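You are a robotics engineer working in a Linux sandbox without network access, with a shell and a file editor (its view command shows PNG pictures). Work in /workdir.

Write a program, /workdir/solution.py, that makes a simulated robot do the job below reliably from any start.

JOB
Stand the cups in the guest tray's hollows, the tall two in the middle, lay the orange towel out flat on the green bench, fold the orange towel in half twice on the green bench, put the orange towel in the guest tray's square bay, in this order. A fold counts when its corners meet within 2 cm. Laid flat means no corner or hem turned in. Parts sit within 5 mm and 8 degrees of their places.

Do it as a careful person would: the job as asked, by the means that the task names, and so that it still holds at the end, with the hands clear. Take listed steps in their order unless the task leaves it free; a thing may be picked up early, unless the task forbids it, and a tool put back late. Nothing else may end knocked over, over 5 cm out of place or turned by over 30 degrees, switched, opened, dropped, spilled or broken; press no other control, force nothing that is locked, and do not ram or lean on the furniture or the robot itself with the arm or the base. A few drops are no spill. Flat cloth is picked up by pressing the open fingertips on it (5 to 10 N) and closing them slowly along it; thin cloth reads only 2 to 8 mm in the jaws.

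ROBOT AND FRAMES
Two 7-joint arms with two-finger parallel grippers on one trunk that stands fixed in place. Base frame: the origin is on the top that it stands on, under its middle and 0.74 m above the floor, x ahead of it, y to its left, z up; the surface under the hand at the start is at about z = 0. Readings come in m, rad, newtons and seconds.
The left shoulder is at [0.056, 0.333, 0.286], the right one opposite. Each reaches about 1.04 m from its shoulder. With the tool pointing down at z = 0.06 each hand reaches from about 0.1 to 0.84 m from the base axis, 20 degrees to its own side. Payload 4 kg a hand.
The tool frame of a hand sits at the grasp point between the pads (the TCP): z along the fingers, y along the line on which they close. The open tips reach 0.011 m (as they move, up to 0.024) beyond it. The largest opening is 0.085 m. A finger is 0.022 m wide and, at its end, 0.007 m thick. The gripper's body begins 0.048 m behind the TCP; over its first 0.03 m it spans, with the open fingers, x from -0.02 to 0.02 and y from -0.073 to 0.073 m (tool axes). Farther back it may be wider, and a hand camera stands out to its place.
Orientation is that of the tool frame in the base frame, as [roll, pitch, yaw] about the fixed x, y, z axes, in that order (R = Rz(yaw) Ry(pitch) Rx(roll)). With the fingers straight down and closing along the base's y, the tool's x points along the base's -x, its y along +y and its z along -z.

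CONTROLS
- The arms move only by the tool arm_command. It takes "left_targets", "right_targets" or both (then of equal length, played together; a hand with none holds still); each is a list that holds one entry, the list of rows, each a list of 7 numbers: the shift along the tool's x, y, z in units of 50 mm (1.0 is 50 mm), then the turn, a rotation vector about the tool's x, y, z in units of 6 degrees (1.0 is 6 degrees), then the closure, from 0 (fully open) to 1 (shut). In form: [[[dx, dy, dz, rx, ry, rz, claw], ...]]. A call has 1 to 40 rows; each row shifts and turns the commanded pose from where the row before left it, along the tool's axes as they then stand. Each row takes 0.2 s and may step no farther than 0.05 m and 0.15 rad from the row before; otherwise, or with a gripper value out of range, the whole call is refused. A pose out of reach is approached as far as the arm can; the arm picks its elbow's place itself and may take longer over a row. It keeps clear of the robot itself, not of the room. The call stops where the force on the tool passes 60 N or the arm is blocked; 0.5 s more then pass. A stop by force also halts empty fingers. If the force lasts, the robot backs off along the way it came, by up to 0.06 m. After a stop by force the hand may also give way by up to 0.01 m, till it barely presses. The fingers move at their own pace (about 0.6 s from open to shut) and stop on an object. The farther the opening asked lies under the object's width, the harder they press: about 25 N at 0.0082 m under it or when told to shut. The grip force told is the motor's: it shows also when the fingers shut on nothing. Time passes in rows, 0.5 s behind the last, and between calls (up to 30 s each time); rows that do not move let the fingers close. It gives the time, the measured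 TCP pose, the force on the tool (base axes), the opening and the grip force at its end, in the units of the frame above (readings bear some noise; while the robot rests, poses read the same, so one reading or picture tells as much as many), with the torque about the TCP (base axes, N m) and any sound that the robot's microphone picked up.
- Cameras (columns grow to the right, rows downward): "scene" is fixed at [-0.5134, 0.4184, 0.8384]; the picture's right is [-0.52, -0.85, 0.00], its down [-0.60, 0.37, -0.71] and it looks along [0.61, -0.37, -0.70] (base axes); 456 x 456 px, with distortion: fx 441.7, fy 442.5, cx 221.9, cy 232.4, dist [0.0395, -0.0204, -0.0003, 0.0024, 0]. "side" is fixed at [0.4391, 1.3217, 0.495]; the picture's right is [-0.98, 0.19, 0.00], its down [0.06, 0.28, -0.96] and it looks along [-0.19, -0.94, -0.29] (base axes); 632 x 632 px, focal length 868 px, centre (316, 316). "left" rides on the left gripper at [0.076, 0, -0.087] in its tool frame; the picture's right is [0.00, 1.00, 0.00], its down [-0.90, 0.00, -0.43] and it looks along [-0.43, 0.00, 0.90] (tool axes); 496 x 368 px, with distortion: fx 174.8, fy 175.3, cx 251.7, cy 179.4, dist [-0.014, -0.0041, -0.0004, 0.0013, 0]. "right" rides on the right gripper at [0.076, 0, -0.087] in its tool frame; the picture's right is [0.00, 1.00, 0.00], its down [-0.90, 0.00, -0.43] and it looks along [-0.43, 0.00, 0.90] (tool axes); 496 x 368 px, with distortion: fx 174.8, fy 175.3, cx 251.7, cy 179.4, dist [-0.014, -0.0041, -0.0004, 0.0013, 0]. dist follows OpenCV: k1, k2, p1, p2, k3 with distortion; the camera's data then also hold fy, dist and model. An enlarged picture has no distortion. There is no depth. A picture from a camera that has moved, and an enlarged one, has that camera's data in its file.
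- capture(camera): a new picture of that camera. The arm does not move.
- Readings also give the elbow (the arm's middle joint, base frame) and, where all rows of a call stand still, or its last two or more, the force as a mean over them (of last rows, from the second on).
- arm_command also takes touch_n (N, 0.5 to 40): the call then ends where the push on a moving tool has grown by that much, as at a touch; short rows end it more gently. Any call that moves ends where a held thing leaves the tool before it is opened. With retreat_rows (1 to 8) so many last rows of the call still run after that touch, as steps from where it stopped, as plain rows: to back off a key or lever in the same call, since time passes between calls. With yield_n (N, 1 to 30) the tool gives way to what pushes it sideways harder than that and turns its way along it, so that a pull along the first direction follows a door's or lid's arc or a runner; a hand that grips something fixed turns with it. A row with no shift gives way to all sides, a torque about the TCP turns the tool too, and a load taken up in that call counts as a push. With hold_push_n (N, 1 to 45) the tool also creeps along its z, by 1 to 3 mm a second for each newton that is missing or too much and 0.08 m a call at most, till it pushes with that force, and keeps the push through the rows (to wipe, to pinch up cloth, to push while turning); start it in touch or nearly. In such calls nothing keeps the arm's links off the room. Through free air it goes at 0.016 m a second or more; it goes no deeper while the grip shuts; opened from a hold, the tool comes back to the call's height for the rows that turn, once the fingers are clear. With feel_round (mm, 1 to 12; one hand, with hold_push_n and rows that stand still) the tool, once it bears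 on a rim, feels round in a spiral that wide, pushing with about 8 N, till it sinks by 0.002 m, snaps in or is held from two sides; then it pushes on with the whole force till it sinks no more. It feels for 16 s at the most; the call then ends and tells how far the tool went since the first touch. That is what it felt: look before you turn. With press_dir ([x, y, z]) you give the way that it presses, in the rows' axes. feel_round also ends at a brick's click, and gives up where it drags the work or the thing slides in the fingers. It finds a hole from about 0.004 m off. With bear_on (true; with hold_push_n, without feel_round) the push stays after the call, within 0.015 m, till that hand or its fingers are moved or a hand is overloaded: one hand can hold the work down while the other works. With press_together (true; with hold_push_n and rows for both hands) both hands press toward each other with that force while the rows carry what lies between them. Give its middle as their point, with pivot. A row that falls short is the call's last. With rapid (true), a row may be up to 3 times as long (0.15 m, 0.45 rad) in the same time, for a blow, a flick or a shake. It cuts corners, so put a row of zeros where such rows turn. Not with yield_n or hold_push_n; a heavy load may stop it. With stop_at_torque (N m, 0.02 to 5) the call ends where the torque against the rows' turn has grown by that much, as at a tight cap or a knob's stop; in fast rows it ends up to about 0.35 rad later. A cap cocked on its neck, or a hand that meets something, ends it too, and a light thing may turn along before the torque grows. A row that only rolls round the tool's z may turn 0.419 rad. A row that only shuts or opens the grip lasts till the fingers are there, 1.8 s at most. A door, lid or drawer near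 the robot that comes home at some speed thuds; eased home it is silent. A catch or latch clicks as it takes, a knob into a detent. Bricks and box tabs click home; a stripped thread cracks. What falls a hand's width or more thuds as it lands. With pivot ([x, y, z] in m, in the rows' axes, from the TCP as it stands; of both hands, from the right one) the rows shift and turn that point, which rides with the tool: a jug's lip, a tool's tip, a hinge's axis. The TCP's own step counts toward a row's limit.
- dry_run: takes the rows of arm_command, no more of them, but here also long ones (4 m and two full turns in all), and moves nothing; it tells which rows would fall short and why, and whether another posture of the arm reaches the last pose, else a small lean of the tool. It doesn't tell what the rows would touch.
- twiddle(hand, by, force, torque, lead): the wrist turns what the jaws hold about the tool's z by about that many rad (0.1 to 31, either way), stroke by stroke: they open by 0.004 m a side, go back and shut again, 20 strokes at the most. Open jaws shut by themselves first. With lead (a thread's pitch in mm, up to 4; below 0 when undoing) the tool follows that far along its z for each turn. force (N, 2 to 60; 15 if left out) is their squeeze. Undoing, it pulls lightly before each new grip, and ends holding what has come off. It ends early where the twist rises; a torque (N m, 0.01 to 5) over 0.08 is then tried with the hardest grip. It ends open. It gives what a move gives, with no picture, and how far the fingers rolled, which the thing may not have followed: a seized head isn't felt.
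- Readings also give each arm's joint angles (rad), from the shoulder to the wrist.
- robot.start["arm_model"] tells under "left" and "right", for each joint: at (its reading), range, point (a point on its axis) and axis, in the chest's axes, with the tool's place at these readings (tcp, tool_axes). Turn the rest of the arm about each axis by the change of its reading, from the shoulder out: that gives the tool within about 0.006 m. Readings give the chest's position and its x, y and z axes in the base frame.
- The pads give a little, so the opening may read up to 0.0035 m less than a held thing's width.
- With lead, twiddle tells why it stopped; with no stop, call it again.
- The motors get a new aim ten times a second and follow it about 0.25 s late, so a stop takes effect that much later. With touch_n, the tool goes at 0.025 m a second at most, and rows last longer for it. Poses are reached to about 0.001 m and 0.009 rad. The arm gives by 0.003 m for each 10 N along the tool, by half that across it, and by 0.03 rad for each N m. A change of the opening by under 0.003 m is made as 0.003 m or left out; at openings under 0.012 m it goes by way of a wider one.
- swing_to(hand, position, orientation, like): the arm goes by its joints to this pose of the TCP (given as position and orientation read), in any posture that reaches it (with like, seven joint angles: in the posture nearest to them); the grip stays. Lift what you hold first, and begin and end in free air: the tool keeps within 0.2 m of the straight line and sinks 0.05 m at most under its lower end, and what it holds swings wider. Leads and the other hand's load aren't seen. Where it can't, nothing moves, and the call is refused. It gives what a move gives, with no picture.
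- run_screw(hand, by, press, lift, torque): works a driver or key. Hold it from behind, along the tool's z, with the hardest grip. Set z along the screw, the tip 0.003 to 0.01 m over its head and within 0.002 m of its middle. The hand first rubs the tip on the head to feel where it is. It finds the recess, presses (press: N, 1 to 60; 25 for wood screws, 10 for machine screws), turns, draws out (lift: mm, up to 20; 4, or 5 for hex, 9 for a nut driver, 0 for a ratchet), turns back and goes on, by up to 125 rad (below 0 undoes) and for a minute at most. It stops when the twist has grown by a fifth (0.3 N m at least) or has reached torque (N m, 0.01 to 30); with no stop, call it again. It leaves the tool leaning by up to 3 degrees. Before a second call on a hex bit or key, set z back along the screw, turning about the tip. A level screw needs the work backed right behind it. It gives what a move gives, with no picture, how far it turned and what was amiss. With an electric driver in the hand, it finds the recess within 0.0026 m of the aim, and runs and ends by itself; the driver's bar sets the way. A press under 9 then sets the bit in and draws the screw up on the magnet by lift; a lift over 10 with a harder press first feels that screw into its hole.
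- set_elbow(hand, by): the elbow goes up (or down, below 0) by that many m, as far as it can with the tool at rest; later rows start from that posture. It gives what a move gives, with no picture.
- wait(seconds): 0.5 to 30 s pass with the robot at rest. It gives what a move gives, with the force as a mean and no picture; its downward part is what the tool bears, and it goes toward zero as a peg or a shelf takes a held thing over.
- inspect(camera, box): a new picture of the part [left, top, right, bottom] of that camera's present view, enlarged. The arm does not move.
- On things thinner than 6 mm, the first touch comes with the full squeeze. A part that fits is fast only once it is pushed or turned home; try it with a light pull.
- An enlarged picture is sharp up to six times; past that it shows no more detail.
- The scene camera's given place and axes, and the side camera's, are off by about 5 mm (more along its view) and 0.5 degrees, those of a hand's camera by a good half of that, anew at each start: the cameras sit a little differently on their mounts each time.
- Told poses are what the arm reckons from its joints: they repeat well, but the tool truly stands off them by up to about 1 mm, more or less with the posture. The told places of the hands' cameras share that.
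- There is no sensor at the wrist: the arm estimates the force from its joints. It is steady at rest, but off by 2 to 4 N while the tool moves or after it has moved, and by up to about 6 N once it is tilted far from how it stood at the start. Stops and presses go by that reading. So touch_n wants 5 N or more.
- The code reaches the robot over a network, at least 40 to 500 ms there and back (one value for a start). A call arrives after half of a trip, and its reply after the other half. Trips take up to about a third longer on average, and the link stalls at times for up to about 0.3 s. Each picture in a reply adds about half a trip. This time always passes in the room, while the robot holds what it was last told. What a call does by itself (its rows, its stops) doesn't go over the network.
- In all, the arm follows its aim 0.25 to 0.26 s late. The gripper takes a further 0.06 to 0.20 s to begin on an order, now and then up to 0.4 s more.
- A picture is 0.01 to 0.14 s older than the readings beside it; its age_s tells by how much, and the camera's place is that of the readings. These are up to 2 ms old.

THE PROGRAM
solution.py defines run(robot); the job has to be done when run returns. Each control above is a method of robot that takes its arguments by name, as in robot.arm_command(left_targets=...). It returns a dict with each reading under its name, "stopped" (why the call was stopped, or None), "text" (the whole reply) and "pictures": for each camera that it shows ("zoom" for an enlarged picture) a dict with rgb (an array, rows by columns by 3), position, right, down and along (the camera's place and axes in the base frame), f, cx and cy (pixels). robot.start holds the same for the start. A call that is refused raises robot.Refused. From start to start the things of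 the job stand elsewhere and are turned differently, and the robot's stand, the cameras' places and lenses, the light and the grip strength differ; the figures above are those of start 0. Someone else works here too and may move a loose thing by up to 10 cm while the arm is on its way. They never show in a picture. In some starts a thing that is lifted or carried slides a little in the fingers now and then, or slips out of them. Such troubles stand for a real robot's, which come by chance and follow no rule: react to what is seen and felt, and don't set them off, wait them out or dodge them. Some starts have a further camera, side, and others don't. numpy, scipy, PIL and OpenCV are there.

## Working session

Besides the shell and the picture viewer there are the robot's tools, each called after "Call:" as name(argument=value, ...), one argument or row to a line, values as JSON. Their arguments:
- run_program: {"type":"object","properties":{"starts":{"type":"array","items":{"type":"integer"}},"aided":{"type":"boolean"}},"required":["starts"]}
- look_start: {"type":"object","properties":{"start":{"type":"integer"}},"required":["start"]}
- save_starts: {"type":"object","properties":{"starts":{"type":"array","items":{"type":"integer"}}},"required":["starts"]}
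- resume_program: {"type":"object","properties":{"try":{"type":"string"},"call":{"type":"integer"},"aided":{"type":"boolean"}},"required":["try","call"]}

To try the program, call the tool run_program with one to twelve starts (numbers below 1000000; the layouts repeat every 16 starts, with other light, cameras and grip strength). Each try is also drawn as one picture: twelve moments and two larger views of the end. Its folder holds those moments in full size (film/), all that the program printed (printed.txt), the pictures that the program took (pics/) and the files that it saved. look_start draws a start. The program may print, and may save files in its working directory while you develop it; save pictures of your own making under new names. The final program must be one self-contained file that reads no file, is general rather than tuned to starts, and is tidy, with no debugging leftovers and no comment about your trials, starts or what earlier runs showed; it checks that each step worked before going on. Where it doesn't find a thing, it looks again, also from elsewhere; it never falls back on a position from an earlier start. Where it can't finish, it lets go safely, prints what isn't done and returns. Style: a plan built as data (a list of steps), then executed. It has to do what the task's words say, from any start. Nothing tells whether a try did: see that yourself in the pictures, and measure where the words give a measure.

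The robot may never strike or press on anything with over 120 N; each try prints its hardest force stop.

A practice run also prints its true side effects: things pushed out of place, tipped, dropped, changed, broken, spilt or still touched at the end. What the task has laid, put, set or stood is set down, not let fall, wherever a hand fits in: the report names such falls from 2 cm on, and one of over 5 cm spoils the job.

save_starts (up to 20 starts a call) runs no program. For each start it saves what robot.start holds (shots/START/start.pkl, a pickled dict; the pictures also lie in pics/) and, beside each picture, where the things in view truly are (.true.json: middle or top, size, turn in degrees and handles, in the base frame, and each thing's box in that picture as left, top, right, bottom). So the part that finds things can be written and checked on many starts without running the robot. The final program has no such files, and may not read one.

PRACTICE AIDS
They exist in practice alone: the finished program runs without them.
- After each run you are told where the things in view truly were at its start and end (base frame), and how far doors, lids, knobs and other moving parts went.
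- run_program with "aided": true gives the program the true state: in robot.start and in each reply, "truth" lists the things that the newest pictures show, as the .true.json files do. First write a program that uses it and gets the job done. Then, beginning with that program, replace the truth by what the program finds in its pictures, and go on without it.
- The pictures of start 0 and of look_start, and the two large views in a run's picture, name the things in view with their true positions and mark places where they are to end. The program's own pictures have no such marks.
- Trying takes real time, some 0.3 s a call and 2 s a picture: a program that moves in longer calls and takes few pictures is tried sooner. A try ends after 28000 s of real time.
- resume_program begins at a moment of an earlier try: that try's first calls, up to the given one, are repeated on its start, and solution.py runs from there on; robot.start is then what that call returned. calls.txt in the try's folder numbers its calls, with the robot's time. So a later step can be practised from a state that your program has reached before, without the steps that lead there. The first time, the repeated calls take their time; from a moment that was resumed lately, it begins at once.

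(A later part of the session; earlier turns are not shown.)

```bash
cd /workdir; python3 dev/trk.py 068 | grep -E "start|^  (2|bay|fold1) |VAR|HELD|TROUB" | sed 's/, /,/g' | cut -c1-120; grep -c ^AREA runs/068*/log.txt; python3 dev/vc.py 4 380 'runs/068_*/v*fold2.pkl' 2>&1 | tail -3
```

```text
068_start28
068_start29
  fold1    [1,0,3] [4,-3,8]
    VAR leans -0.12 -0.12
    HELD [0.0037,0.0041]
  2        [485,-211,1] [2,0,2] [-3,-19,11] [-4,-12,15] top 0.019 gap 22/20
    VAR draw 0.018 0.016 0.022 -0.003
  2        [485,-219,1] [3,-1,1] [-5,-22,4] [-3,-15,5] top 0.017 gap 23/23
    VAR comb
  2        [485,-220,1] [3,-1,1] [-5,-22,2] [-4,-17,3] top 0.017 gap 23/23
    HELD [0.01]
  bay      [536,161,7] [2,2,1] [-2,-8,14] [1,9,6] top 0.027 gap 19/17
    VAR slide
  bay      [520,168,7] [2,1,1] [-3,-8,14] [2,8,6] top 0.026 gap 19/17
068_start30
  fold1    [3,-1,1] [-3,-2,10]
    VAR leans -0.12 -0.12
    HELD [0.0044,0.0029]
  2        [481,-221,1] [3,0,1] [-3,-17,0] [-3,-12,11] top 0.02 gap 18/18
    VAR comb
  2        [484,-222,1] [3,0,1] [-3,-18,0] [-1,-13,8] top 0.018 gap 19/19
    VAR comb
  2        [482,-221,1] [4,0,1] [-2,-18,0] [0,-13,9] top 0.018 gap 19/19
    HELD [0.0036]
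  bay      [519,177,7] [2,0,1] [-4,-11,0] [0,1,11] top 0.027 gap 17/13
    VAR slide
  bay      [520,172,7] [2,0,1] [-4,-11,0] [0,1,10] top 0.026 gap 16/13
068_start31
  fold1    [3,-4,6] [-3,-7,2]
    VAR leans -0.12 -0.12
    HELD [0.0041,0.0103]
  2        [488,-211,1] [3,-3,2] [-9,-15,16] [-1,9,8] top 0.021 gap 27/25
    VAR draw 0.012 0.016 0.022 -0.003
  2        [488,-215,1] [4,-3,1] [-8,-18,9] [-3,4,11] top 0.02 gap 23/23
    VAR comb
  2        [489,-215,1] [4,-3,1] [-7,-18,9] [-2,3,11] top 0.02 gap 22/22
    HELD [0.0041]
  bay      [532,178,7] [2,1,3] [-13,-15,13] [-9,5,12] top 0.034 gap 24/22
    VAR slide
  bay      [525,176,7] [2,1,3] [-15,-13,13] [-8,5,14] top 0.031 gap 24/22
    VAR comb
  bay      [523,176,7] [2,1,3] [-14,-12,13] [-8,4,11] top 0.03 gap 23/21
    VAR comb
  bay      [522,178,7] [2,1,3] [-14,-12,13] [-8,4,11] top 0.03 gap 23/21
    VAR comb
  bay      [521,177,7] [2,1,3] [-14,-12,13] [-8,4,10] top 0.03 gap 23/21
    VAR slide
  bay      [524,173,7] [2,1,3] [-14,-12,13] [-8,4,11] top 0.03 gap 23/21
068_start32
  fold1    [2,5,13] [5,-6,1]
    VAR leans -0.12 -0.12
    HELD [0.0036,0.0031]
  2        [484,-213,1] [3,3,8] [-13,-27,0] [-12,-13,15] top 0.026 gap 35/34
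    VAR comb
  2        [484,-212,1] [3,2,8] [-13,-28,1] [-11,-15,13] top 0.026 gap 35/34
    VAR draw 0.028 0.016 0.022 -0.003
  2        [480,-234,2] [5,0,7] [-13,-21,-1] [-12,-13,18] top 0.027 gap 29/28
    HELD [0.0036]
  bay      [510,181,7] [3,3,7] [-15,-22,0] [-12,-9,17] top 0.028 gap 32/31
    VAR slide
  bay      [524,180,8] [3,4,7] [-13,-23,-1] [-11,-10,16] top 0.028 gap 32/31
    VAR draw 0.026 0.016 0.022 -0.003
  bay      [523,164,7] [4,3,8] [-12,-22,0] [-12,-9,22] top 0.029 gap 31/30
    VAR slide
  bay      [523,181,7] [3,3,7] [-11,-24,0] [-12,-10,21] top 0.028 gap 31/30
    VAR comb
  bay      [522,181,7] [4,3,7] [-10,-25,0] [-10,-16,16] top 0.026 gap 32/31
068_start92
  fold1    [0,-6,2] [-6,-12,4]
    VAR leans -0.12 -0.12
    HELD [0.0028,0.0039]
  2        [373,-206,1] [-1,-5,1] [3,-20,0] [5,-19,14] top 0.019 gap 24/20
    VAR comb
  2        [371,-205,1] [-2,-5,1] [2,-20,0] [5,-18,14] top 0.019 gap 23/20
    VAR comb
  2        [369,-205,1] [-1,-5,1] [3,-20,0] [4,-17,13] top 0.019 gap 22/20
    HELD [0.0045]
  bay      [383,182,7] [-2,-3,2] [2,-17,0] [2,-13,12] top 0.024 gap 18/17
    VAR comb
  bay      [383,182,7] [-2,-3,2] [2,-17,0] [2,-13,11] top 0.023 gap 17/17
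    VAR comb
  bay      [384,182,7] [-2,-2,2] [2,-17,0] [2,-13,11] top 0.024 gap 17/17
    VAR comb
  bay      [382,182,7] [-2,-2,2] [2,-17,0] [2,-13,11] top 0.024 gap 17/17
    VAR comb
  bay      [381,183,7] [-1,-3,2] [3,-17,0] [3,-13,11] top 0.024 gap 17/17
    VAR slide
  bay      [383,179,7] [-2,-3,2] [2,-17,0] [2,-13,11] top 0.024 gap 17/17
068_start93
  fold1    [5,-4,1] [2,-9,11]
    VAR leans -0.12 -0.12
    HELD [0.008,0.0036]
  2        [488,-216,1] [4,-3,1] [-1,-7,1] [-2,-3,15] top 0.02 gap 15/7
    HELD [0.0032]
  bay      [512,161,7] [3,-1,1] [-1,0,3] [4,12,11] top 0.034 gap 17/13
    VAR slide
  bay      [517,165,7] [4,-1,1] [-1,0,3] [3,12,11] top 0.035 gap 17/13
068_start94
  fold1    [5,3,3] [2,-4,14]
    VAR leans -0.12 -0.12
    HELD [0.0036,0.004]
  2        [480,-213,1] [4,3,1] [2,-15,7] [-3,-14,10] top 0.019 gap 20/18
    HELD [0.004]
  bay      [521,179,7] [4,4,1] [2,-9,16] [3,1,9] top 0.031 gap 20/13
    VAR slide
  bay      [518,174,7] [4,3,1] [2,-10,15] [3,0,9] top 0.03 gap 19/13
068_start95
  fold1    [4,-4,3] [9,-4,1]
    VAR leans -0.12 -0.12
    HELD [0.0064,0.0084]
  2        [489,-209,1] [4,-2,1] [-4,-8,16] [-9,-5,18] top 0.021 gap 22/13
    VAR comb
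  2        [489,-209,1] [5,-3,1] [-4,-8,16] [-6,-6,17] top 0.02 gap 20/11
    VAR comb
  2        [489,-208,1] [4,-2,1] [-4,-8,16] [-5,-5,17] top 0.02 gap 19/10
    HELD [0.0036]
  bay      [522,163,7] [3,4,3] [-6,8,19] [-2,17,15] top 0.029 gap 23/17
    VAR comb
  bay      [520,163,7] [3,5,3] [-5,8,19] [-1,17,15] top 0.028 gap 23/17
    VAR comb
  bay      [521,164,7] [3,4,3] [-5,8,19] [-1,16,15] top 0.027 gap 22/16
    VAR comb
  bay      [520,165,7] [3,4,3] [-5,7,19] [-1,15,15] top 0.027 gap 21/15
    VAR comb
  bay      [520,164,7] [3,4,3] [-4,8,19] [-1,15,15] top 0.027 gap 21/15
068_start97
  fold1    [3,-3,1] [1,-8,9]
    VAR leans -0.12 -0.12
    HELD [0.004,0.0092]
  2        [490,-208,1] [4,-3,1] [-4,-13,7] [-6,7,7] top 0.021 gap 20/20
    HELD [0.0048]
  bay      [507,164,7] [2,1,0] [-8,-1,8] [-4,18,9] top 0.032 gap 21/19
    VAR slide
  bay      [521,165,7] [2,2,0] [-8,-1,8] [-6,18,9] top 0.028 gap 21/19
    VAR comb
  bay      [520,167,7] [2,1,1] [-7,-2,7] [-8,7,12] top 0.028 gap 16/12
068_start98
  fold1    [3,-8,7] [2,-8,7]
    VAR leans -0.12 -0.12
    HELD [0.0036,0.0101]
  2        [492,-231,1] [7,-6,2] [-1,-10,12] [-9,0,10] top 0.021 gap 19/17
    VAR draw 0.011 0.016 0.022 -0.003
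  2        [493,-231,1] [6,-6,1] [0,-12,6] [-8,-3,19] top 0.02 gap 23/14
    HELD [0.0032]
  bay      [519,168,7] [3,-6,1] [-5,-8,7] [-2,12,16] top 0.029 gap 24/20
068_start99
  fold1    [0,-1,3] [-3,-1,2]
    VAR leans -0.12 -0.12
    HELD [0.006,0.0044]
  2        [488,-211,1] [3,3,1] [-10,-23,1] [-11,-22,3] top 0.02 gap 29/29
    VAR draw 0.026 0.016 0.022 -0.003
  2        [483,-226,1] [5,0,4] [-6,-23,1] [-5,-20,3] top 0.02 gap 26/25
    VAR draw 0.023 0.016 0.022 -0.003
  2        [483,-236,1] [4,0,1] [-8,-24,0] [-7,-22,2] top 0.021 gap 27/27
    HELD [0.004]
  bay      [511,181,7] [4,3,2] [-4,-22,8] [0,-12,7] top 0.034 gap 27/26
    VAR slide
  bay      [518,184,7] [4,3,2] [-2,-23,8] [2,-12,6] top 0.034 gap 27/27
    VAR comb
  bay      [517,186,7] [4,2,2] [-2,-24,7] [1,-15,3] top 0.034 gap 27/27
    VAR comb
  bay      [517,186,7] [4,3,2] [-2,-23,7] [1,-16,3] top 0.034 gap 27/27
    VAR comb
  bay      [518,187,7] [4,3,2] [-2,-23,6] [0,-16,3] top 0.031 gap 27/27
    VAR slide
  bay      [520,184,7] [4,3,2] [-2,-23,6] [0,-16,3] top 0.031 gap 27/27
runs/068_start28/log.txt:17
runs/068_start29/log.txt:3
runs/068_start30/log.txt:3
runs/068_start31/log.txt:3
runs/068_start32/log.txt:4
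runs/068_start92/log.txt:7
runs/068_start93/log.txt:3
runs/068_start94/log.txt:3
runs/068_start95/log.txt:3
runs/068_start97/log.txt:3
runs/068_start98/log.txt:3
runs/068_start99/log.txt:3
    mode=a[-1] if a[-1] in '!+' else ''; a=a.rstrip('!+'); run,pat=a.split('/')
                                                           ^^^^^^^
ValueError: too many values to unpack (expected 2)
```

```bash
cd /workdir; python3 dev/vc.py 4 380 '068_*/v*fold2.pkl' 2>&1 | tail -3; for d in runs/068*; do echo $d; grep -E "^GAPS (1|pinched|end|free|stroked)" $d/log.txt | head -5 | sed 's/, /,/g; s/GAPS//; s/along//; s/across.*z / z/' | tr '\n' ';'; echo; grep -E "^TOUCH" $d/log.txt | head -2| tr '\n' ';'; grep ^SIZE $d/log.txt | head -1; done
```

```text
runs/068_start28

runs/068_start29
 1  [59,-215,-215,56]  z[1,1,4,9]; pinched  [18,-212,-212,19]  z[5,1,4,13]; end  [-176,-212,-211,-176]  z[16,1,4,23]; free  [-205,-211,-211,-229]  z[21,1,2,15]; stroked  [-223,-211,-211,-230]  z[16,1,3,12];
TOUCH -0.0004 -0.019 -0.0226 [0.6, -0.4, 5.0];TOUCH -0.0007 0.019 0.0226 [2.1, -1.1, 4.8];SIZE [139, 276, 135, 278] [2, 1, 5, 8]
runs/068_start30
 1  [57,-216,-217,55]  z[2,2,3,12]; pinched  [21,-213,-214,20]  z[16,2,4,39]; end  [-172,-220,-221,-173]  z[24,3,5,47]; free  [-218,-220,-220,-237]  z[21,1,2,1]; stroked  [-233,-221,-221,-238]  z[12,1,2,1];
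TOUCH -0.0008 -0.019 -0.0206 [-1.0, 0.5, 5.2];TOUCH -0.0007 0.019 0.0206 [0.0, 0.5, 3.9];SIZE [136, 278, 137, 274] [1, 2, 1, 7]
runs/068_start31
 1  [61,-214,-218,54]  z[1,1,7,3]; pinched  [21,-210,-213,22]  z[4,1,6,25]; end  [-166,-207,-211,-173]  z[13,1,7,36]; free  [-187,-208,-211,-221]  z[17,1,6,20]; stroked  [-202,-211,-214,-226]  z[9,1,3,17];
TOUCH -0.0005 -0.019 -0.0226 [0.3, -0.2, 6.3];TOUCH -0.0007 0.019 0.0206 [1.2, -0.8, 5.8];SIZE [274, 137, 278, 137] [1, 4, 9, 2]
runs/068_start32
 1  [60,-217,-212,54]  z[1,3,16,2]; pinched  [20,-212,-207,21]  z[4,3,15,35]; end  [-173,-212,-207,-173]  z[14,3,14,46]; free  [-213,-212,-209,-235]  z[23,1,11,2]; stroked  [-226,-213,-210,-240]  z[16,1,9,1];
TOUCH -0.0006 -0.019 -0.0226 [2.3, -2.0, 6.9];TOUCH -0.0003 0.019 0.0246 [-1.1, -1.2, 5.0];SIZE [274, 136, 277, 137] [1, 3, 9, 1]
runs/068_start92
 1  [-222,-216,61,49]  z[3,1,1,5]; pinched  [-211,-206,19,20]  z[4,1,6,32]; end  [-211,-206,-181,-182]  z[3,1,16,42]; free  [-211,-205,-213,-225]  z[2,1,18,2]; stroked  [-211,-206,-225,-226]  z[2,1,15,1];
TOUCH -0.0006 -0.019 -0.0266 [-0.5, -0.4, 5.2];TOUCH -0.001 0.019 0.0226 [-2.8, 0.9, 5.9];SIZE [136, 284, 140, 271] [8, 11, 4, 1]
runs/068_start93
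 1  [62,-216,-220,53]  z[1,1,2,12]; pinched  [22,-216,-220,22]  z[6,1,2,34]; end  [-176,-215,-219,-178]  z[14,1,4,43]; free  [-200,-215,-219,-222]  z[22,1,3,3]; stroked  [-219,-216,-219,-223]  z[16,1,2,2];
TOUCH -0.0009 -0.019 -0.0206 [0.6, -0.7, 9.4];TOUCH 0.0004 0.019 0.0176 [-2.2, -0.2, 6.1];SIZE [275, 136, 283, 136] [2, 4, 11, 2]
runs/068_start94
 1  [58,-217,-214,54]  z[1,2,5,15]; pinched  [17,-213,-209,17]  z[4,2,5,12]; end  [-176,-210,-206,-176]  z[14,3,6,22]; free  [-209,-210,-207,-212]  z[18,1,2,21]; stroked  [-227,-213,-210,-228]  z[11,1,2,8];
TOUCH -0.0005 -0.019 -0.0226 [-3.5, 1.4, 5.8];TOUCH 0.0002 0.019 0.0216 [-2.1, 1.0, 8.0];SIZE [275, 134, 277, 139] [1, 3, 6, 1]
runs/068_start95
 1  [58,-216,-220,54]  z[1,1,4,2]; pinched  [23,-212,-216,23]  z[3,1,4,6]; end  [-176,-208,-211,-176]  z[15,1,6,20]; free  [-195,-208,-211,-203]  z[21,1,3,23]; stroked  [-214,-209,-211,-217]  z[19,1,2,17];
TOUCH -0.0007 -0.019 -0.0226 [-2.4, 1.6, 6.3];TOUCH -0.0006 0.019 0.0246 [-0.9, 0.7, 7.0];SIZE [273, 138, 280, 135] [1, 6, 9, 2]
runs/068_start97
 1  [63,-215,-218,55]  z[1,1,2,10]; pinched  [25,-212,-215,25]  z[2,1,2,26]; end  [-162,-208,-210,-173]  z[16,1,2,36]; free  [-193,-208,-211,-218]  z[17,1,2,10]; stroked  [-201,-208,-211,-221]  z[8,1,2,8];
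TOUCH -0.0006 -0.019 -0.0256 [0.1, -1.3, 3.9];TOUCH -0.0004 0.019 0.0226 [-1.0, 0.4, 6.5];SIZE [137, 272, 137, 282] [1, 2, 6, 11]
runs/068_start98
 1  [64,-212,-220,56]  z[1,4,11,8]; pinched  [28,-209,-217,28]  z[2,4,10,22]; end  [-163,-206,-213,-173]  z[19,4,11,33]; free  [-173,-206,-214,-214]  z[17,3,6,14]; stroked  [-231,-231,-237,-241]  z[11,1,3,13];
TOUCH -0.0009 -0.019 -0.0206 [0.8, 2.7, 5.9];TOUCH -0.0005 0.019 0.0226 [1.2, -2.2, 6.4];SIZE [132, 271, 141, 284] [3, 1, 4, 8]
runs/068_start99
 1  [58,-215,-216,57]  z[1,1,4,3]; pinched  [20,-210,-207,21]  z[8,2,5,10]; end  [-174,-208,-205,-174]  z[18,4,7,20]; free  [-201,-209,-206,-211]  z[20,1,4,19]; stroked  [-233,-211,-208,-234]  z[4,1,2,2];
TOUCH -0.0006 -0.019 -0.0196 [-3.6, 0.4, 5.2];TOUCH -0.0002 0.019 0.0206 [-0.9, 0.1, 5.4];SIZE [137, 276, 138, 278] [1, 1, 4, 5]
```

View /workdir/tmp/m.png

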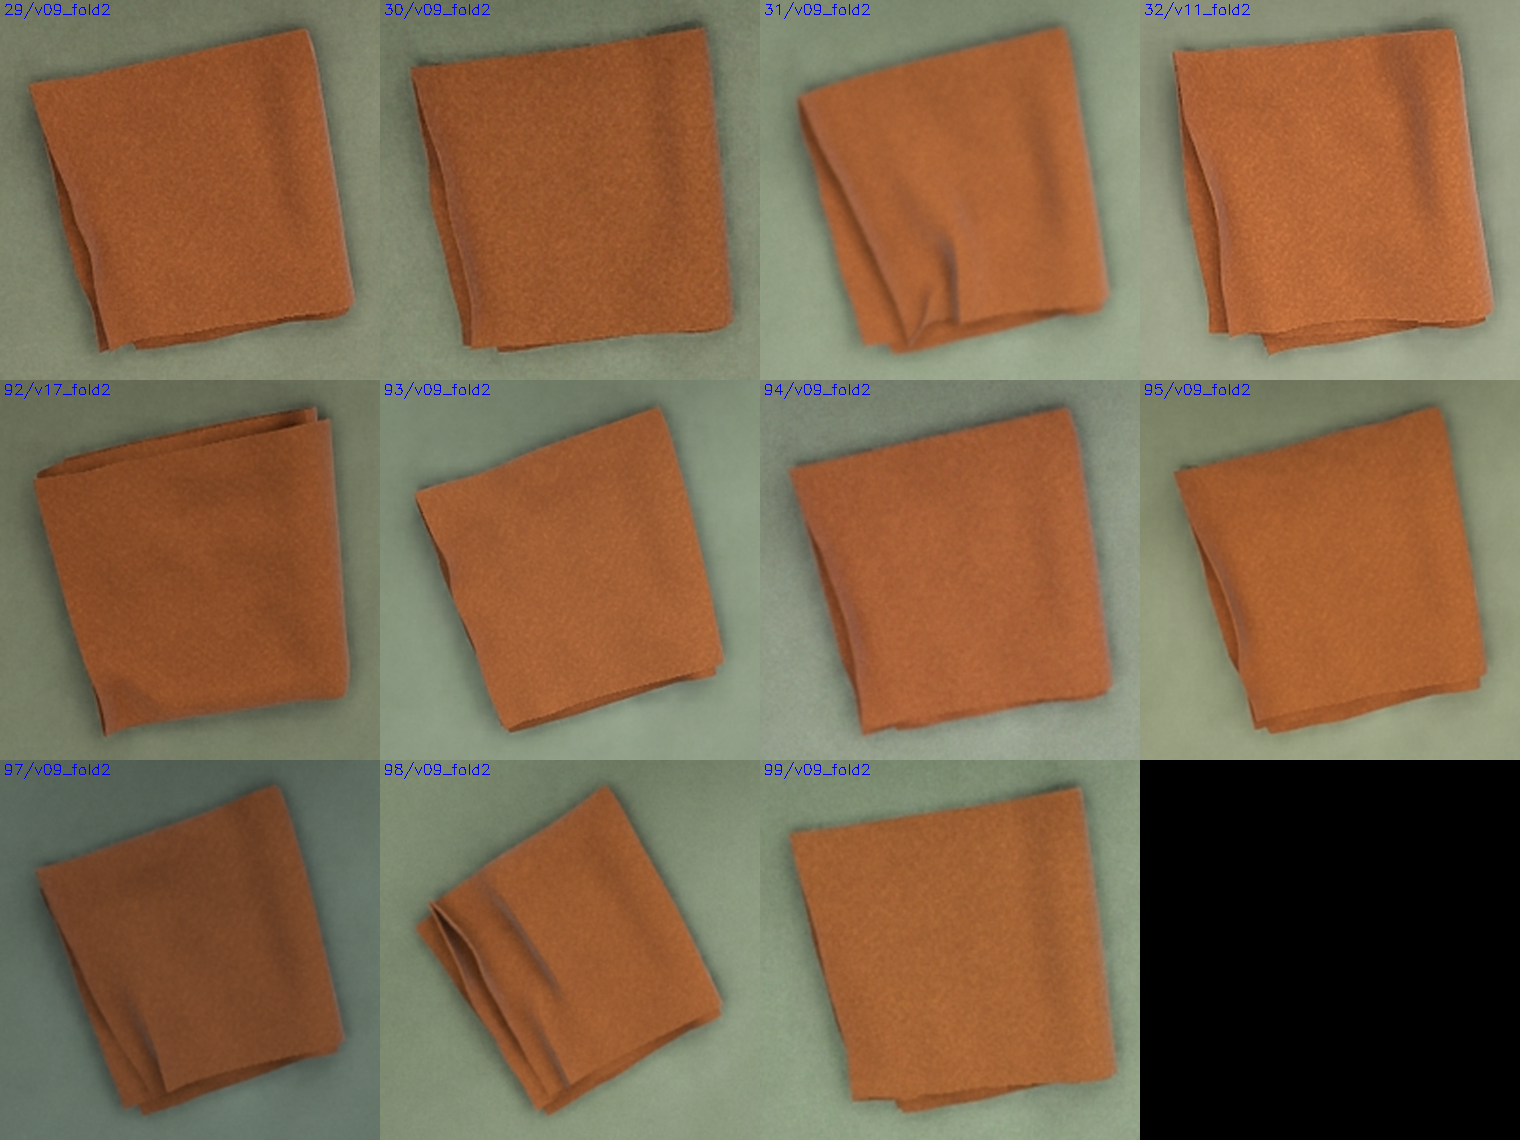

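```bash
cd /workdir; for d in runs/063* runs/064*; do echo -n "${d##*/} "; grep -E "^VAR" $d/log.txt | head -1 | cut -c1-60| tr '\n' ' '; awk '/DONE fold the towel in half$/{f=1} f' $d/log.txt | grep -E "^HELD" | head -1; grep -E "^GAPS (1|pinched|end|free|stroked|2)" $d/log.txt | head -5 | sed 's/, /,/g; s/GAPS//; s/along//; s/across.*z / z/' | tr '\n' ';'; echo; done; grep -E "^(AREA|TROUB|EDGE|HELD|VAR)" runs/068_start28/log.txt | cut -c1-150
```

```text
063_start76 VAR comb HELD [0.0037]
 1  [61,-217,-218,49]  z[1,1,2,24]; 1  [77,-199,-192,79]  z[1,1,1,18]; pinched  [37,-196,-189,40]  z[3,1,1,33]; free  [-181,-196,-190,-213]  z[27,1,1,1]; 2  [-209,-196,-190,-224]  z[13,1,1,1];
063_start77 VAR slide HELD [0.0029]
 1  [63,-215,-216,56]  z[2,1,2,13]; pinched  [31,-210,-211,24]  z[4,1,2,33]; free  [-198,-211,-213,-221]  z[25,1,2,3]; 2  [-214,-211,-213,-221]  z[15,1,2,2]; pinched  [-215,-216,-218,-226]  z[15,1,2,2];
063_start78 VAR comb HELD [0.0027]
 1  [58,-217,-216,55]  z[1,2,4,5]; pinched  [32,-214,-213,21]  z[5,1,3,32]; free  [-203,-214,-214,-221]  z[25,2,4,6]; 2  [-227,-221,-221,-228]  z[13,1,3,6]; 2  [-226,-221,-221,-228]  z[12,1,3,5];
063_start79 VAR slide HELD [0.0032]
 1  [60,-218,-219,54]  z[1,1,4,4]; pinched  [29,-213,-214,23]  z[5,1,3,34]; free  [-210,-216,-217,-221]  z[20,1,2,14]; 2  [-215,-216,-217,-222]  z[12,1,2,9]; pinched  [-214,-221,-222,-227]  z[12,1,2,10];
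063_start80 HELD [0.0028]
 1  [61,-217,-213,58]  z[1,2,4,3]; pinched  [27,-214,-209,21]  z[5,3,4,33]; free  [-205,-214,-210,-220]  z[22,1,1,13]; 2  [-223,-219,-214,-226]  z[13,1,1,8]; pinched  [-224,-229,-225,-236]  z[15,1,1,11];
063_start81 VAR slide HELD [0.0028]
 1  [58,-216,-216,55]  z[1,1,2,13]; pinched  [31,-214,-214,7]  z[5,1,2,37]; free  [-204,-216,-217,-225]  z[22,1,2,7]; 2  [-219,-221,-223,-230]  z[13,1,2,4]; pinched  [-220,-222,-224,-232]  z[12,1,2,3];
063_start82 VAR comb HELD [0.01]
 1  [-220,-204,58,58]  z[5,28,9,1]; 1  [-219,-208,57,58]  z[5,24,9,1]; pinched  [-216,-205,21,26]  z[5,24,29,4]; 1  [-216,-205,49,48]  z[5,24,19,1];
063_start83 VAR comb HELD [0.003]
 1  [61,-216,-220,54]  z[1,1,2,8]; 1  [61,-216,-220,53]  z[1,1,2,7]; pinched  [34,-212,-215,25]  z[5,1,2,32]; free  [-208,-212,-216,-220]  z[18,1,2,6]; 2  [-213,-213,-216,-220]  z[14,1,1,6];
063_start84 VAR slide HELD [0.0033]
 1  [58,-217,-217,56]  z[1,1,7,10]; pinched  [33,-214,-214,10]  z[7,1,7,37]; free  [-202,-214,-215,-221]  z[27,1,2,5]; 2  [-222,-219,-220,-226]  z[12,1,2,4]; pinched  [-223,-226,-226,-228]  z[13,1,2,5];
063_start85 HELD [0.0092]
 1  [59,-216,-215,58]  z[1,3,4,7]; pinched  [29,-213,-212,14]  z[15,3,4,39]; 1  [45,-213,-212,48]  z[7,3,4,26]; pinched  [17,-213,-213,12]  z[17,3,4,31]; 1  [31,-213,-213,41]  z[14,3,4,7];
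063_start86 HELD [0.0029]
 1  [57,-217,-217,55]  z[1,2,4,8]; pinched  [33,-213,-213,18]  z[8,2,4,31]; free  [-190,-214,-213,-201]  z[38,1,4,29]; 2  [-258,-248,-248,-256]  z[37,1,2,26];
063_start87 VAR comb HELD [0.0032]
 1  [60,-216,-220,54]  z[1,1,6,4]; pinched  [30,-216,-219,22]  z[7,1,6,32]; free  [-213,-217,-220,-221]  z[18,1,3,6]; 2  [-237,-239,-242,-243]  z[18,1,4,7]; 2  [-238,-238,-242,-243]  z[16,1,4,6];
064_start80 VAR 2 HELD [0.0036]
 1  [60,-217,-214,59]  z[1,1,4,2]; pinched  [43,-214,-211,44]  z[7,1,3,16]; free  [-219,-214,-211,-230]  z[20,1,1,25]; 2  [-263,-215,-212,-267]  z[8,1,1,7]; 2  [-263,-215,-212,-267]  z[8,1,1,7];
064_start81 VAR 0 HELD [0.0028]
 1  [63,-211,-215,58]  z[10,1,2,11]; pinched  [25,-205,-208,23]  z[26,1,1,15]; free  [-206,-206,-209,-223]  z[16,1,2,8]; 2  [-216,-206,-209,-224]  z[12,1,2,4]; 2  [-225,-206,-209,-225]  z[3,1,2,1];
064_start82 VAR 1 HELD [0.0032]
 1  [61,-215,-218,55]  z[1,2,8,12]; pinched  [33,-210,-213,19]  z[6,2,8,35]; free  [-211,-213,-217,-222]  z[22,1,4,4]; 2  [-218,-213,-217,-222]  z[15,1,3,4];
064_start83 VAR 2 HELD [0.0034]
 1  [58,-217,-217,56]  z[1,1,4,9]; pinched  [37,-215,-214,25]  z[13,1,4,31]; free  [-212,-215,-215,-221]  z[16,1,3,6]; 2  [-218,-217,-216,-222]  z[13,1,2,5]; 2  [-224,-219,-219,-225]  z[12,1,2,5];
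064_start84 VAR 0 HELD [0.0033]
 1  [59,-217,-215,54]  z[1,3,5,17]; pinched  [31,-213,-211,7]  z[7,3,5,34]; free  [-205,-213,-211,-223]  z[25,1,3,5]; 2  [-227,-212,-210,-224]  z[14,1,3,4]; 2  [-231,-212,-210,-224]  z[10,1,3,2];
064_start85 VAR 1 HELD [0.0097]
 1  [-219,47,59,-213]  z[5,19,6,1]; pinched  [-216,2,31,-209]  z[6,42,1,1]; free  [-218,-217,-179,-212]  z[3,28,17,1]; 2  [-214,-230,-226,-210]  z[2,1,17,1];
064_start86 VAR 2 HELD [0.0029]
 1  [61,-217,-218,56]  z[1,1,5,3]; pinched  [42,-216,-218,28]  z[5,1,5,31]; free  [-213,-217,-219,-222]  z[21,1,2,9]; 2  [-254,-235,-234,-240]  z[16,1,1,8]; 2  [-251,-235,-234,-240]  z[16,1,1,8];
064_start87 VAR 0 HELD [0.0109]
 1  [59,-217,-216,56]  z[1,1,13,3]; pinched  [31,-212,-213,26]  z[14,1,11,26]; free  [-209,-215,-215,-215]  z[16,1,4,17]; 2  [-228,-218,-218,-223]  z[11,1,1,6]; 2  [-229,-218,-218,-223]  z[11,1,1,6];
064_start88 VAR 1 HELD [0.0036]
 1  [62,-215,-214,60]  z[1,3,6,1]; pinched  [19,-212,-210,29]  z[6,3,6,13]; free  [-200,-213,-212,-226]  z[21,1,4,19]; 2  [-218,-209,-205,-225]  z[21,1,4,21];
064_start89 VAR 2 HELD [0.0036]
 1  [139,-137,-139,135]  z[1,1,4,9]; pinched  [128,-136,-138,119]  z[13,2,4,26]; free  [-133,-137,-139,-140]  z[18,1,2,8]; 2  [-181,-162,-164,-171]  z[8,1,1,3]; 2  [-184,-162,-164,-171]  z[6,1,1,3];
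064_start90 VAR 0 HELD [0.0028]
 1  [60,-216,-221,53]  z[1,1,7,4]; pinched  [32,-212,-217,24]  z[4,1,7,32]; free  [-214,-213,-218,-223]  z[16,1,3,8]; 2  [-222,-210,-214,-221]  z[13,1,2,4]; 2  [-222,-210,-214,-221]  z[13,1,2,4];
064_start91 VAR 1 HELD [0.0036]
 1  [107,-166,-169,106]  z[1,1,3,2]; pinched  [67,-162,-164,65]  z[3,1,3,12]; free  [-161,-163,-165,-154]  z[18,1,2,22]; 2  [-170,-161,-161,-193]  z[18,1,3,8];
AREA 0.0168 [0.1511, 0.1942, 0.1787, 0.004] [0.0936, 0.024, -0.0191, 0.0632] 0.23
EDGE False 0.0128 {'left': Pose(xy=array([ 0.52921967, -0.15545495]), z=0.0, heading=np.float64(2.185846479609336), opening=0.035, lean=np.float64(0.0
HELD [0.0036, 0.0024]
AREA 0.0482 [0.1965, 0.1973, 0.2406, 0.211] [-0.0009, 0.0174, 0.0345, 0.0055] 0.62
EDGE False 0.026 {'left': Pose(xy=array([0.56131198, 0.01999477]), z=0.0, heading=np.float64(0.34283806209627254), opening=0.035, lean=np.float64(0.12
HELD [0.0041, 0.0024]
AREA 0.0468 [0.2147, 0.2289, 0.1803, 0.2212] [-0.0127, 0.0081, 0.0041, 0.0324] 0.61
EDGE False 0.0424 {'left': Pose(xy=array([ 0.45414155, -0.16164486]), z=0.0, heading=np.float64(1.6882542101121933), opening=0.035, lean=np.float64(0.
HELD [0.0024, 0.002]
AREA 0.0722 [0.2685, 0.2413, 0.2567, 0.2691] [0.0032, 0.0131, 0.0268, 0.0082] 0.94
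EDGE True 0.0651 {'left': Pose(xy=array([0.31581602, 0.03195318]), z=0.0, heading=0.05331098074405505, opening=0.035, lean=np.float64(0.0), roll=0.0),
HELD [0.0024, 0.0024]
AREA 0.0662 [0.2251, 0.2623, 0.2473, 0.2534] [0.0303, 0.0078, 0.0356, 0.0041] 0.86
EDGE False 0.0887 {'left': Pose(xy=array([0.26068863, 0.0332779 ]), z=0.0, heading=np.float64(-0.24687106300712897), opening=0.035, lean=np.float64(0.
HELD [0.0, 0.0024]
AREA 0.0669 [0.2232, 0.2594, 0.2516, 0.2632] [0.0141, 0.0067, 0.0271, 0.006] 0.87
EDGE True 0.0681 {'left': Pose(xy=array([0.25763029, 0.02145958]), z=0.0, heading=0.0391227468793216, opening=0.035, lean=np.float64(0.0), roll=0.0), 
HELD [0.0024, 0.0027]
AREA 0.0679 [0.2351, 0.2596, 0.2477, 0.2658] [0.002, 0.0087, 0.04, 0.0066] 0.9
HELD [0.0024]
AREA 0.0406 [0.0861, 0.2878, 0.1737, 0.2534] [0.0436, 0.0316, 0.0591, 0.0005] 0.54
EDGE False 0.0707 {'left': Pose(xy=array([0.50179658, 0.02071253]), z=0.0, heading=np.float64(-0.29804820178103175), opening=0.035, lean=np.float64(0.
HELD [0.0032, 0.0024]
AREA 0.0617 [0.2679, 0.2657, 0.2659, 0.1726] [0.0217, 0.0199, 0.0053, -0.0006] 0.8
HELD [0.0024]
AREA 0.0374 [0.1341, 0.2034, 0.2162, 0.1632] [0.0527, 0.0328, 0.0312, 0.064] 0.49
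EDGE False 0.0299 {'left': Pose(xy=array([ 0.60993502, -0.09234207]), z=0.0, heading=np.float64(-0.37626396982451005), opening=0.035, lean=np.float64(
HELD [0.002, 0.0036]
AREA 0.0355 [0.2973, 0.1834, 0.1903, 0.0722] [0.0655, 0.0393, 0.0038, 0.1054] 0.47
EDGE False 0.069 {'left': Pose(xy=array([ 0.3613797 , -0.08730886]), z=0.0, heading=np.float64(-0.5762004646135516), opening=0.035, lean=np.float64(0.
HELD [0.0015, 0.0036]
AREA 0.0582 [0.2378, 0.1546, 0.2604, 0.2678] [0.0335, 0.0337, 0.0132, 0.0025] 0.76
EDGE True 0.0659 {'left': Pose(xy=array([0.39256318, 0.02143517]), z=0.0, heading=-0.02008560154361394, opening=0.035, lean=np.float64(0.0), roll=0.0)
HELD [0.0024, 0.0024]
AREA 0.0725 [0.2553, 0.2409, 0.2616, 0.2651] [0.0143, 0.0561, 0.0016, 0.0053] 0.94
EDGE True 0.0634 {'left': Pose(xy=array([0.25447568, 0.03076805]), z=0.0, heading=-0.0040734213224644655, opening=0.035, lean=np.float64(0.0), roll=0.
HELD [0.0024, 0.0024]
AREA 0.0726 [0.2563, 0.2388, 0.2615, 0.2672] [0.0043, 0.0598, 0.0046, 0.005] 0.95
EDGE True 0.0615 {'left': Pose(xy=array([0.26542519, 0.0302131 ]), z=0.0, heading=-0.012992226227758863, opening=0.035, lean=np.float64(0.0), roll=0.0
HELD [0.0024, 0.0024]
AREA 0.0729 [0.2694, 0.254, 0.2428, 0.2601] [0.0068, 0.0049, 0.0572, 0.005] 0.95
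EDGE False 0.0796 {'left': Pose(xy=array([0.50062815, 0.03320461]), z=0.0, heading=np.float64(-0.07283313979396255), opening=0.035, lean=np.float64(0.
HELD [0.0024, 0.0024]
AREA 0.0679 [0.2708, 0.2335, 0.2545, 0.243] [0.0094, 0.0038, 0.0285, 0.0253] 0.89
EDGE True 0.0644 {'left': Pose(xy=array([0.35253131, 0.03333216]), z=0.0, heading=-0.004709762708198895, opening=0.035, lean=np.float64(0.0), roll=0.0
HELD [0.0024, 0.0024]
AREA 0.0735 [0.2694, 0.2552, 0.2553, 0.2628] [0.0047, 0.0031, 0.0379, 0.011] 0.95
```

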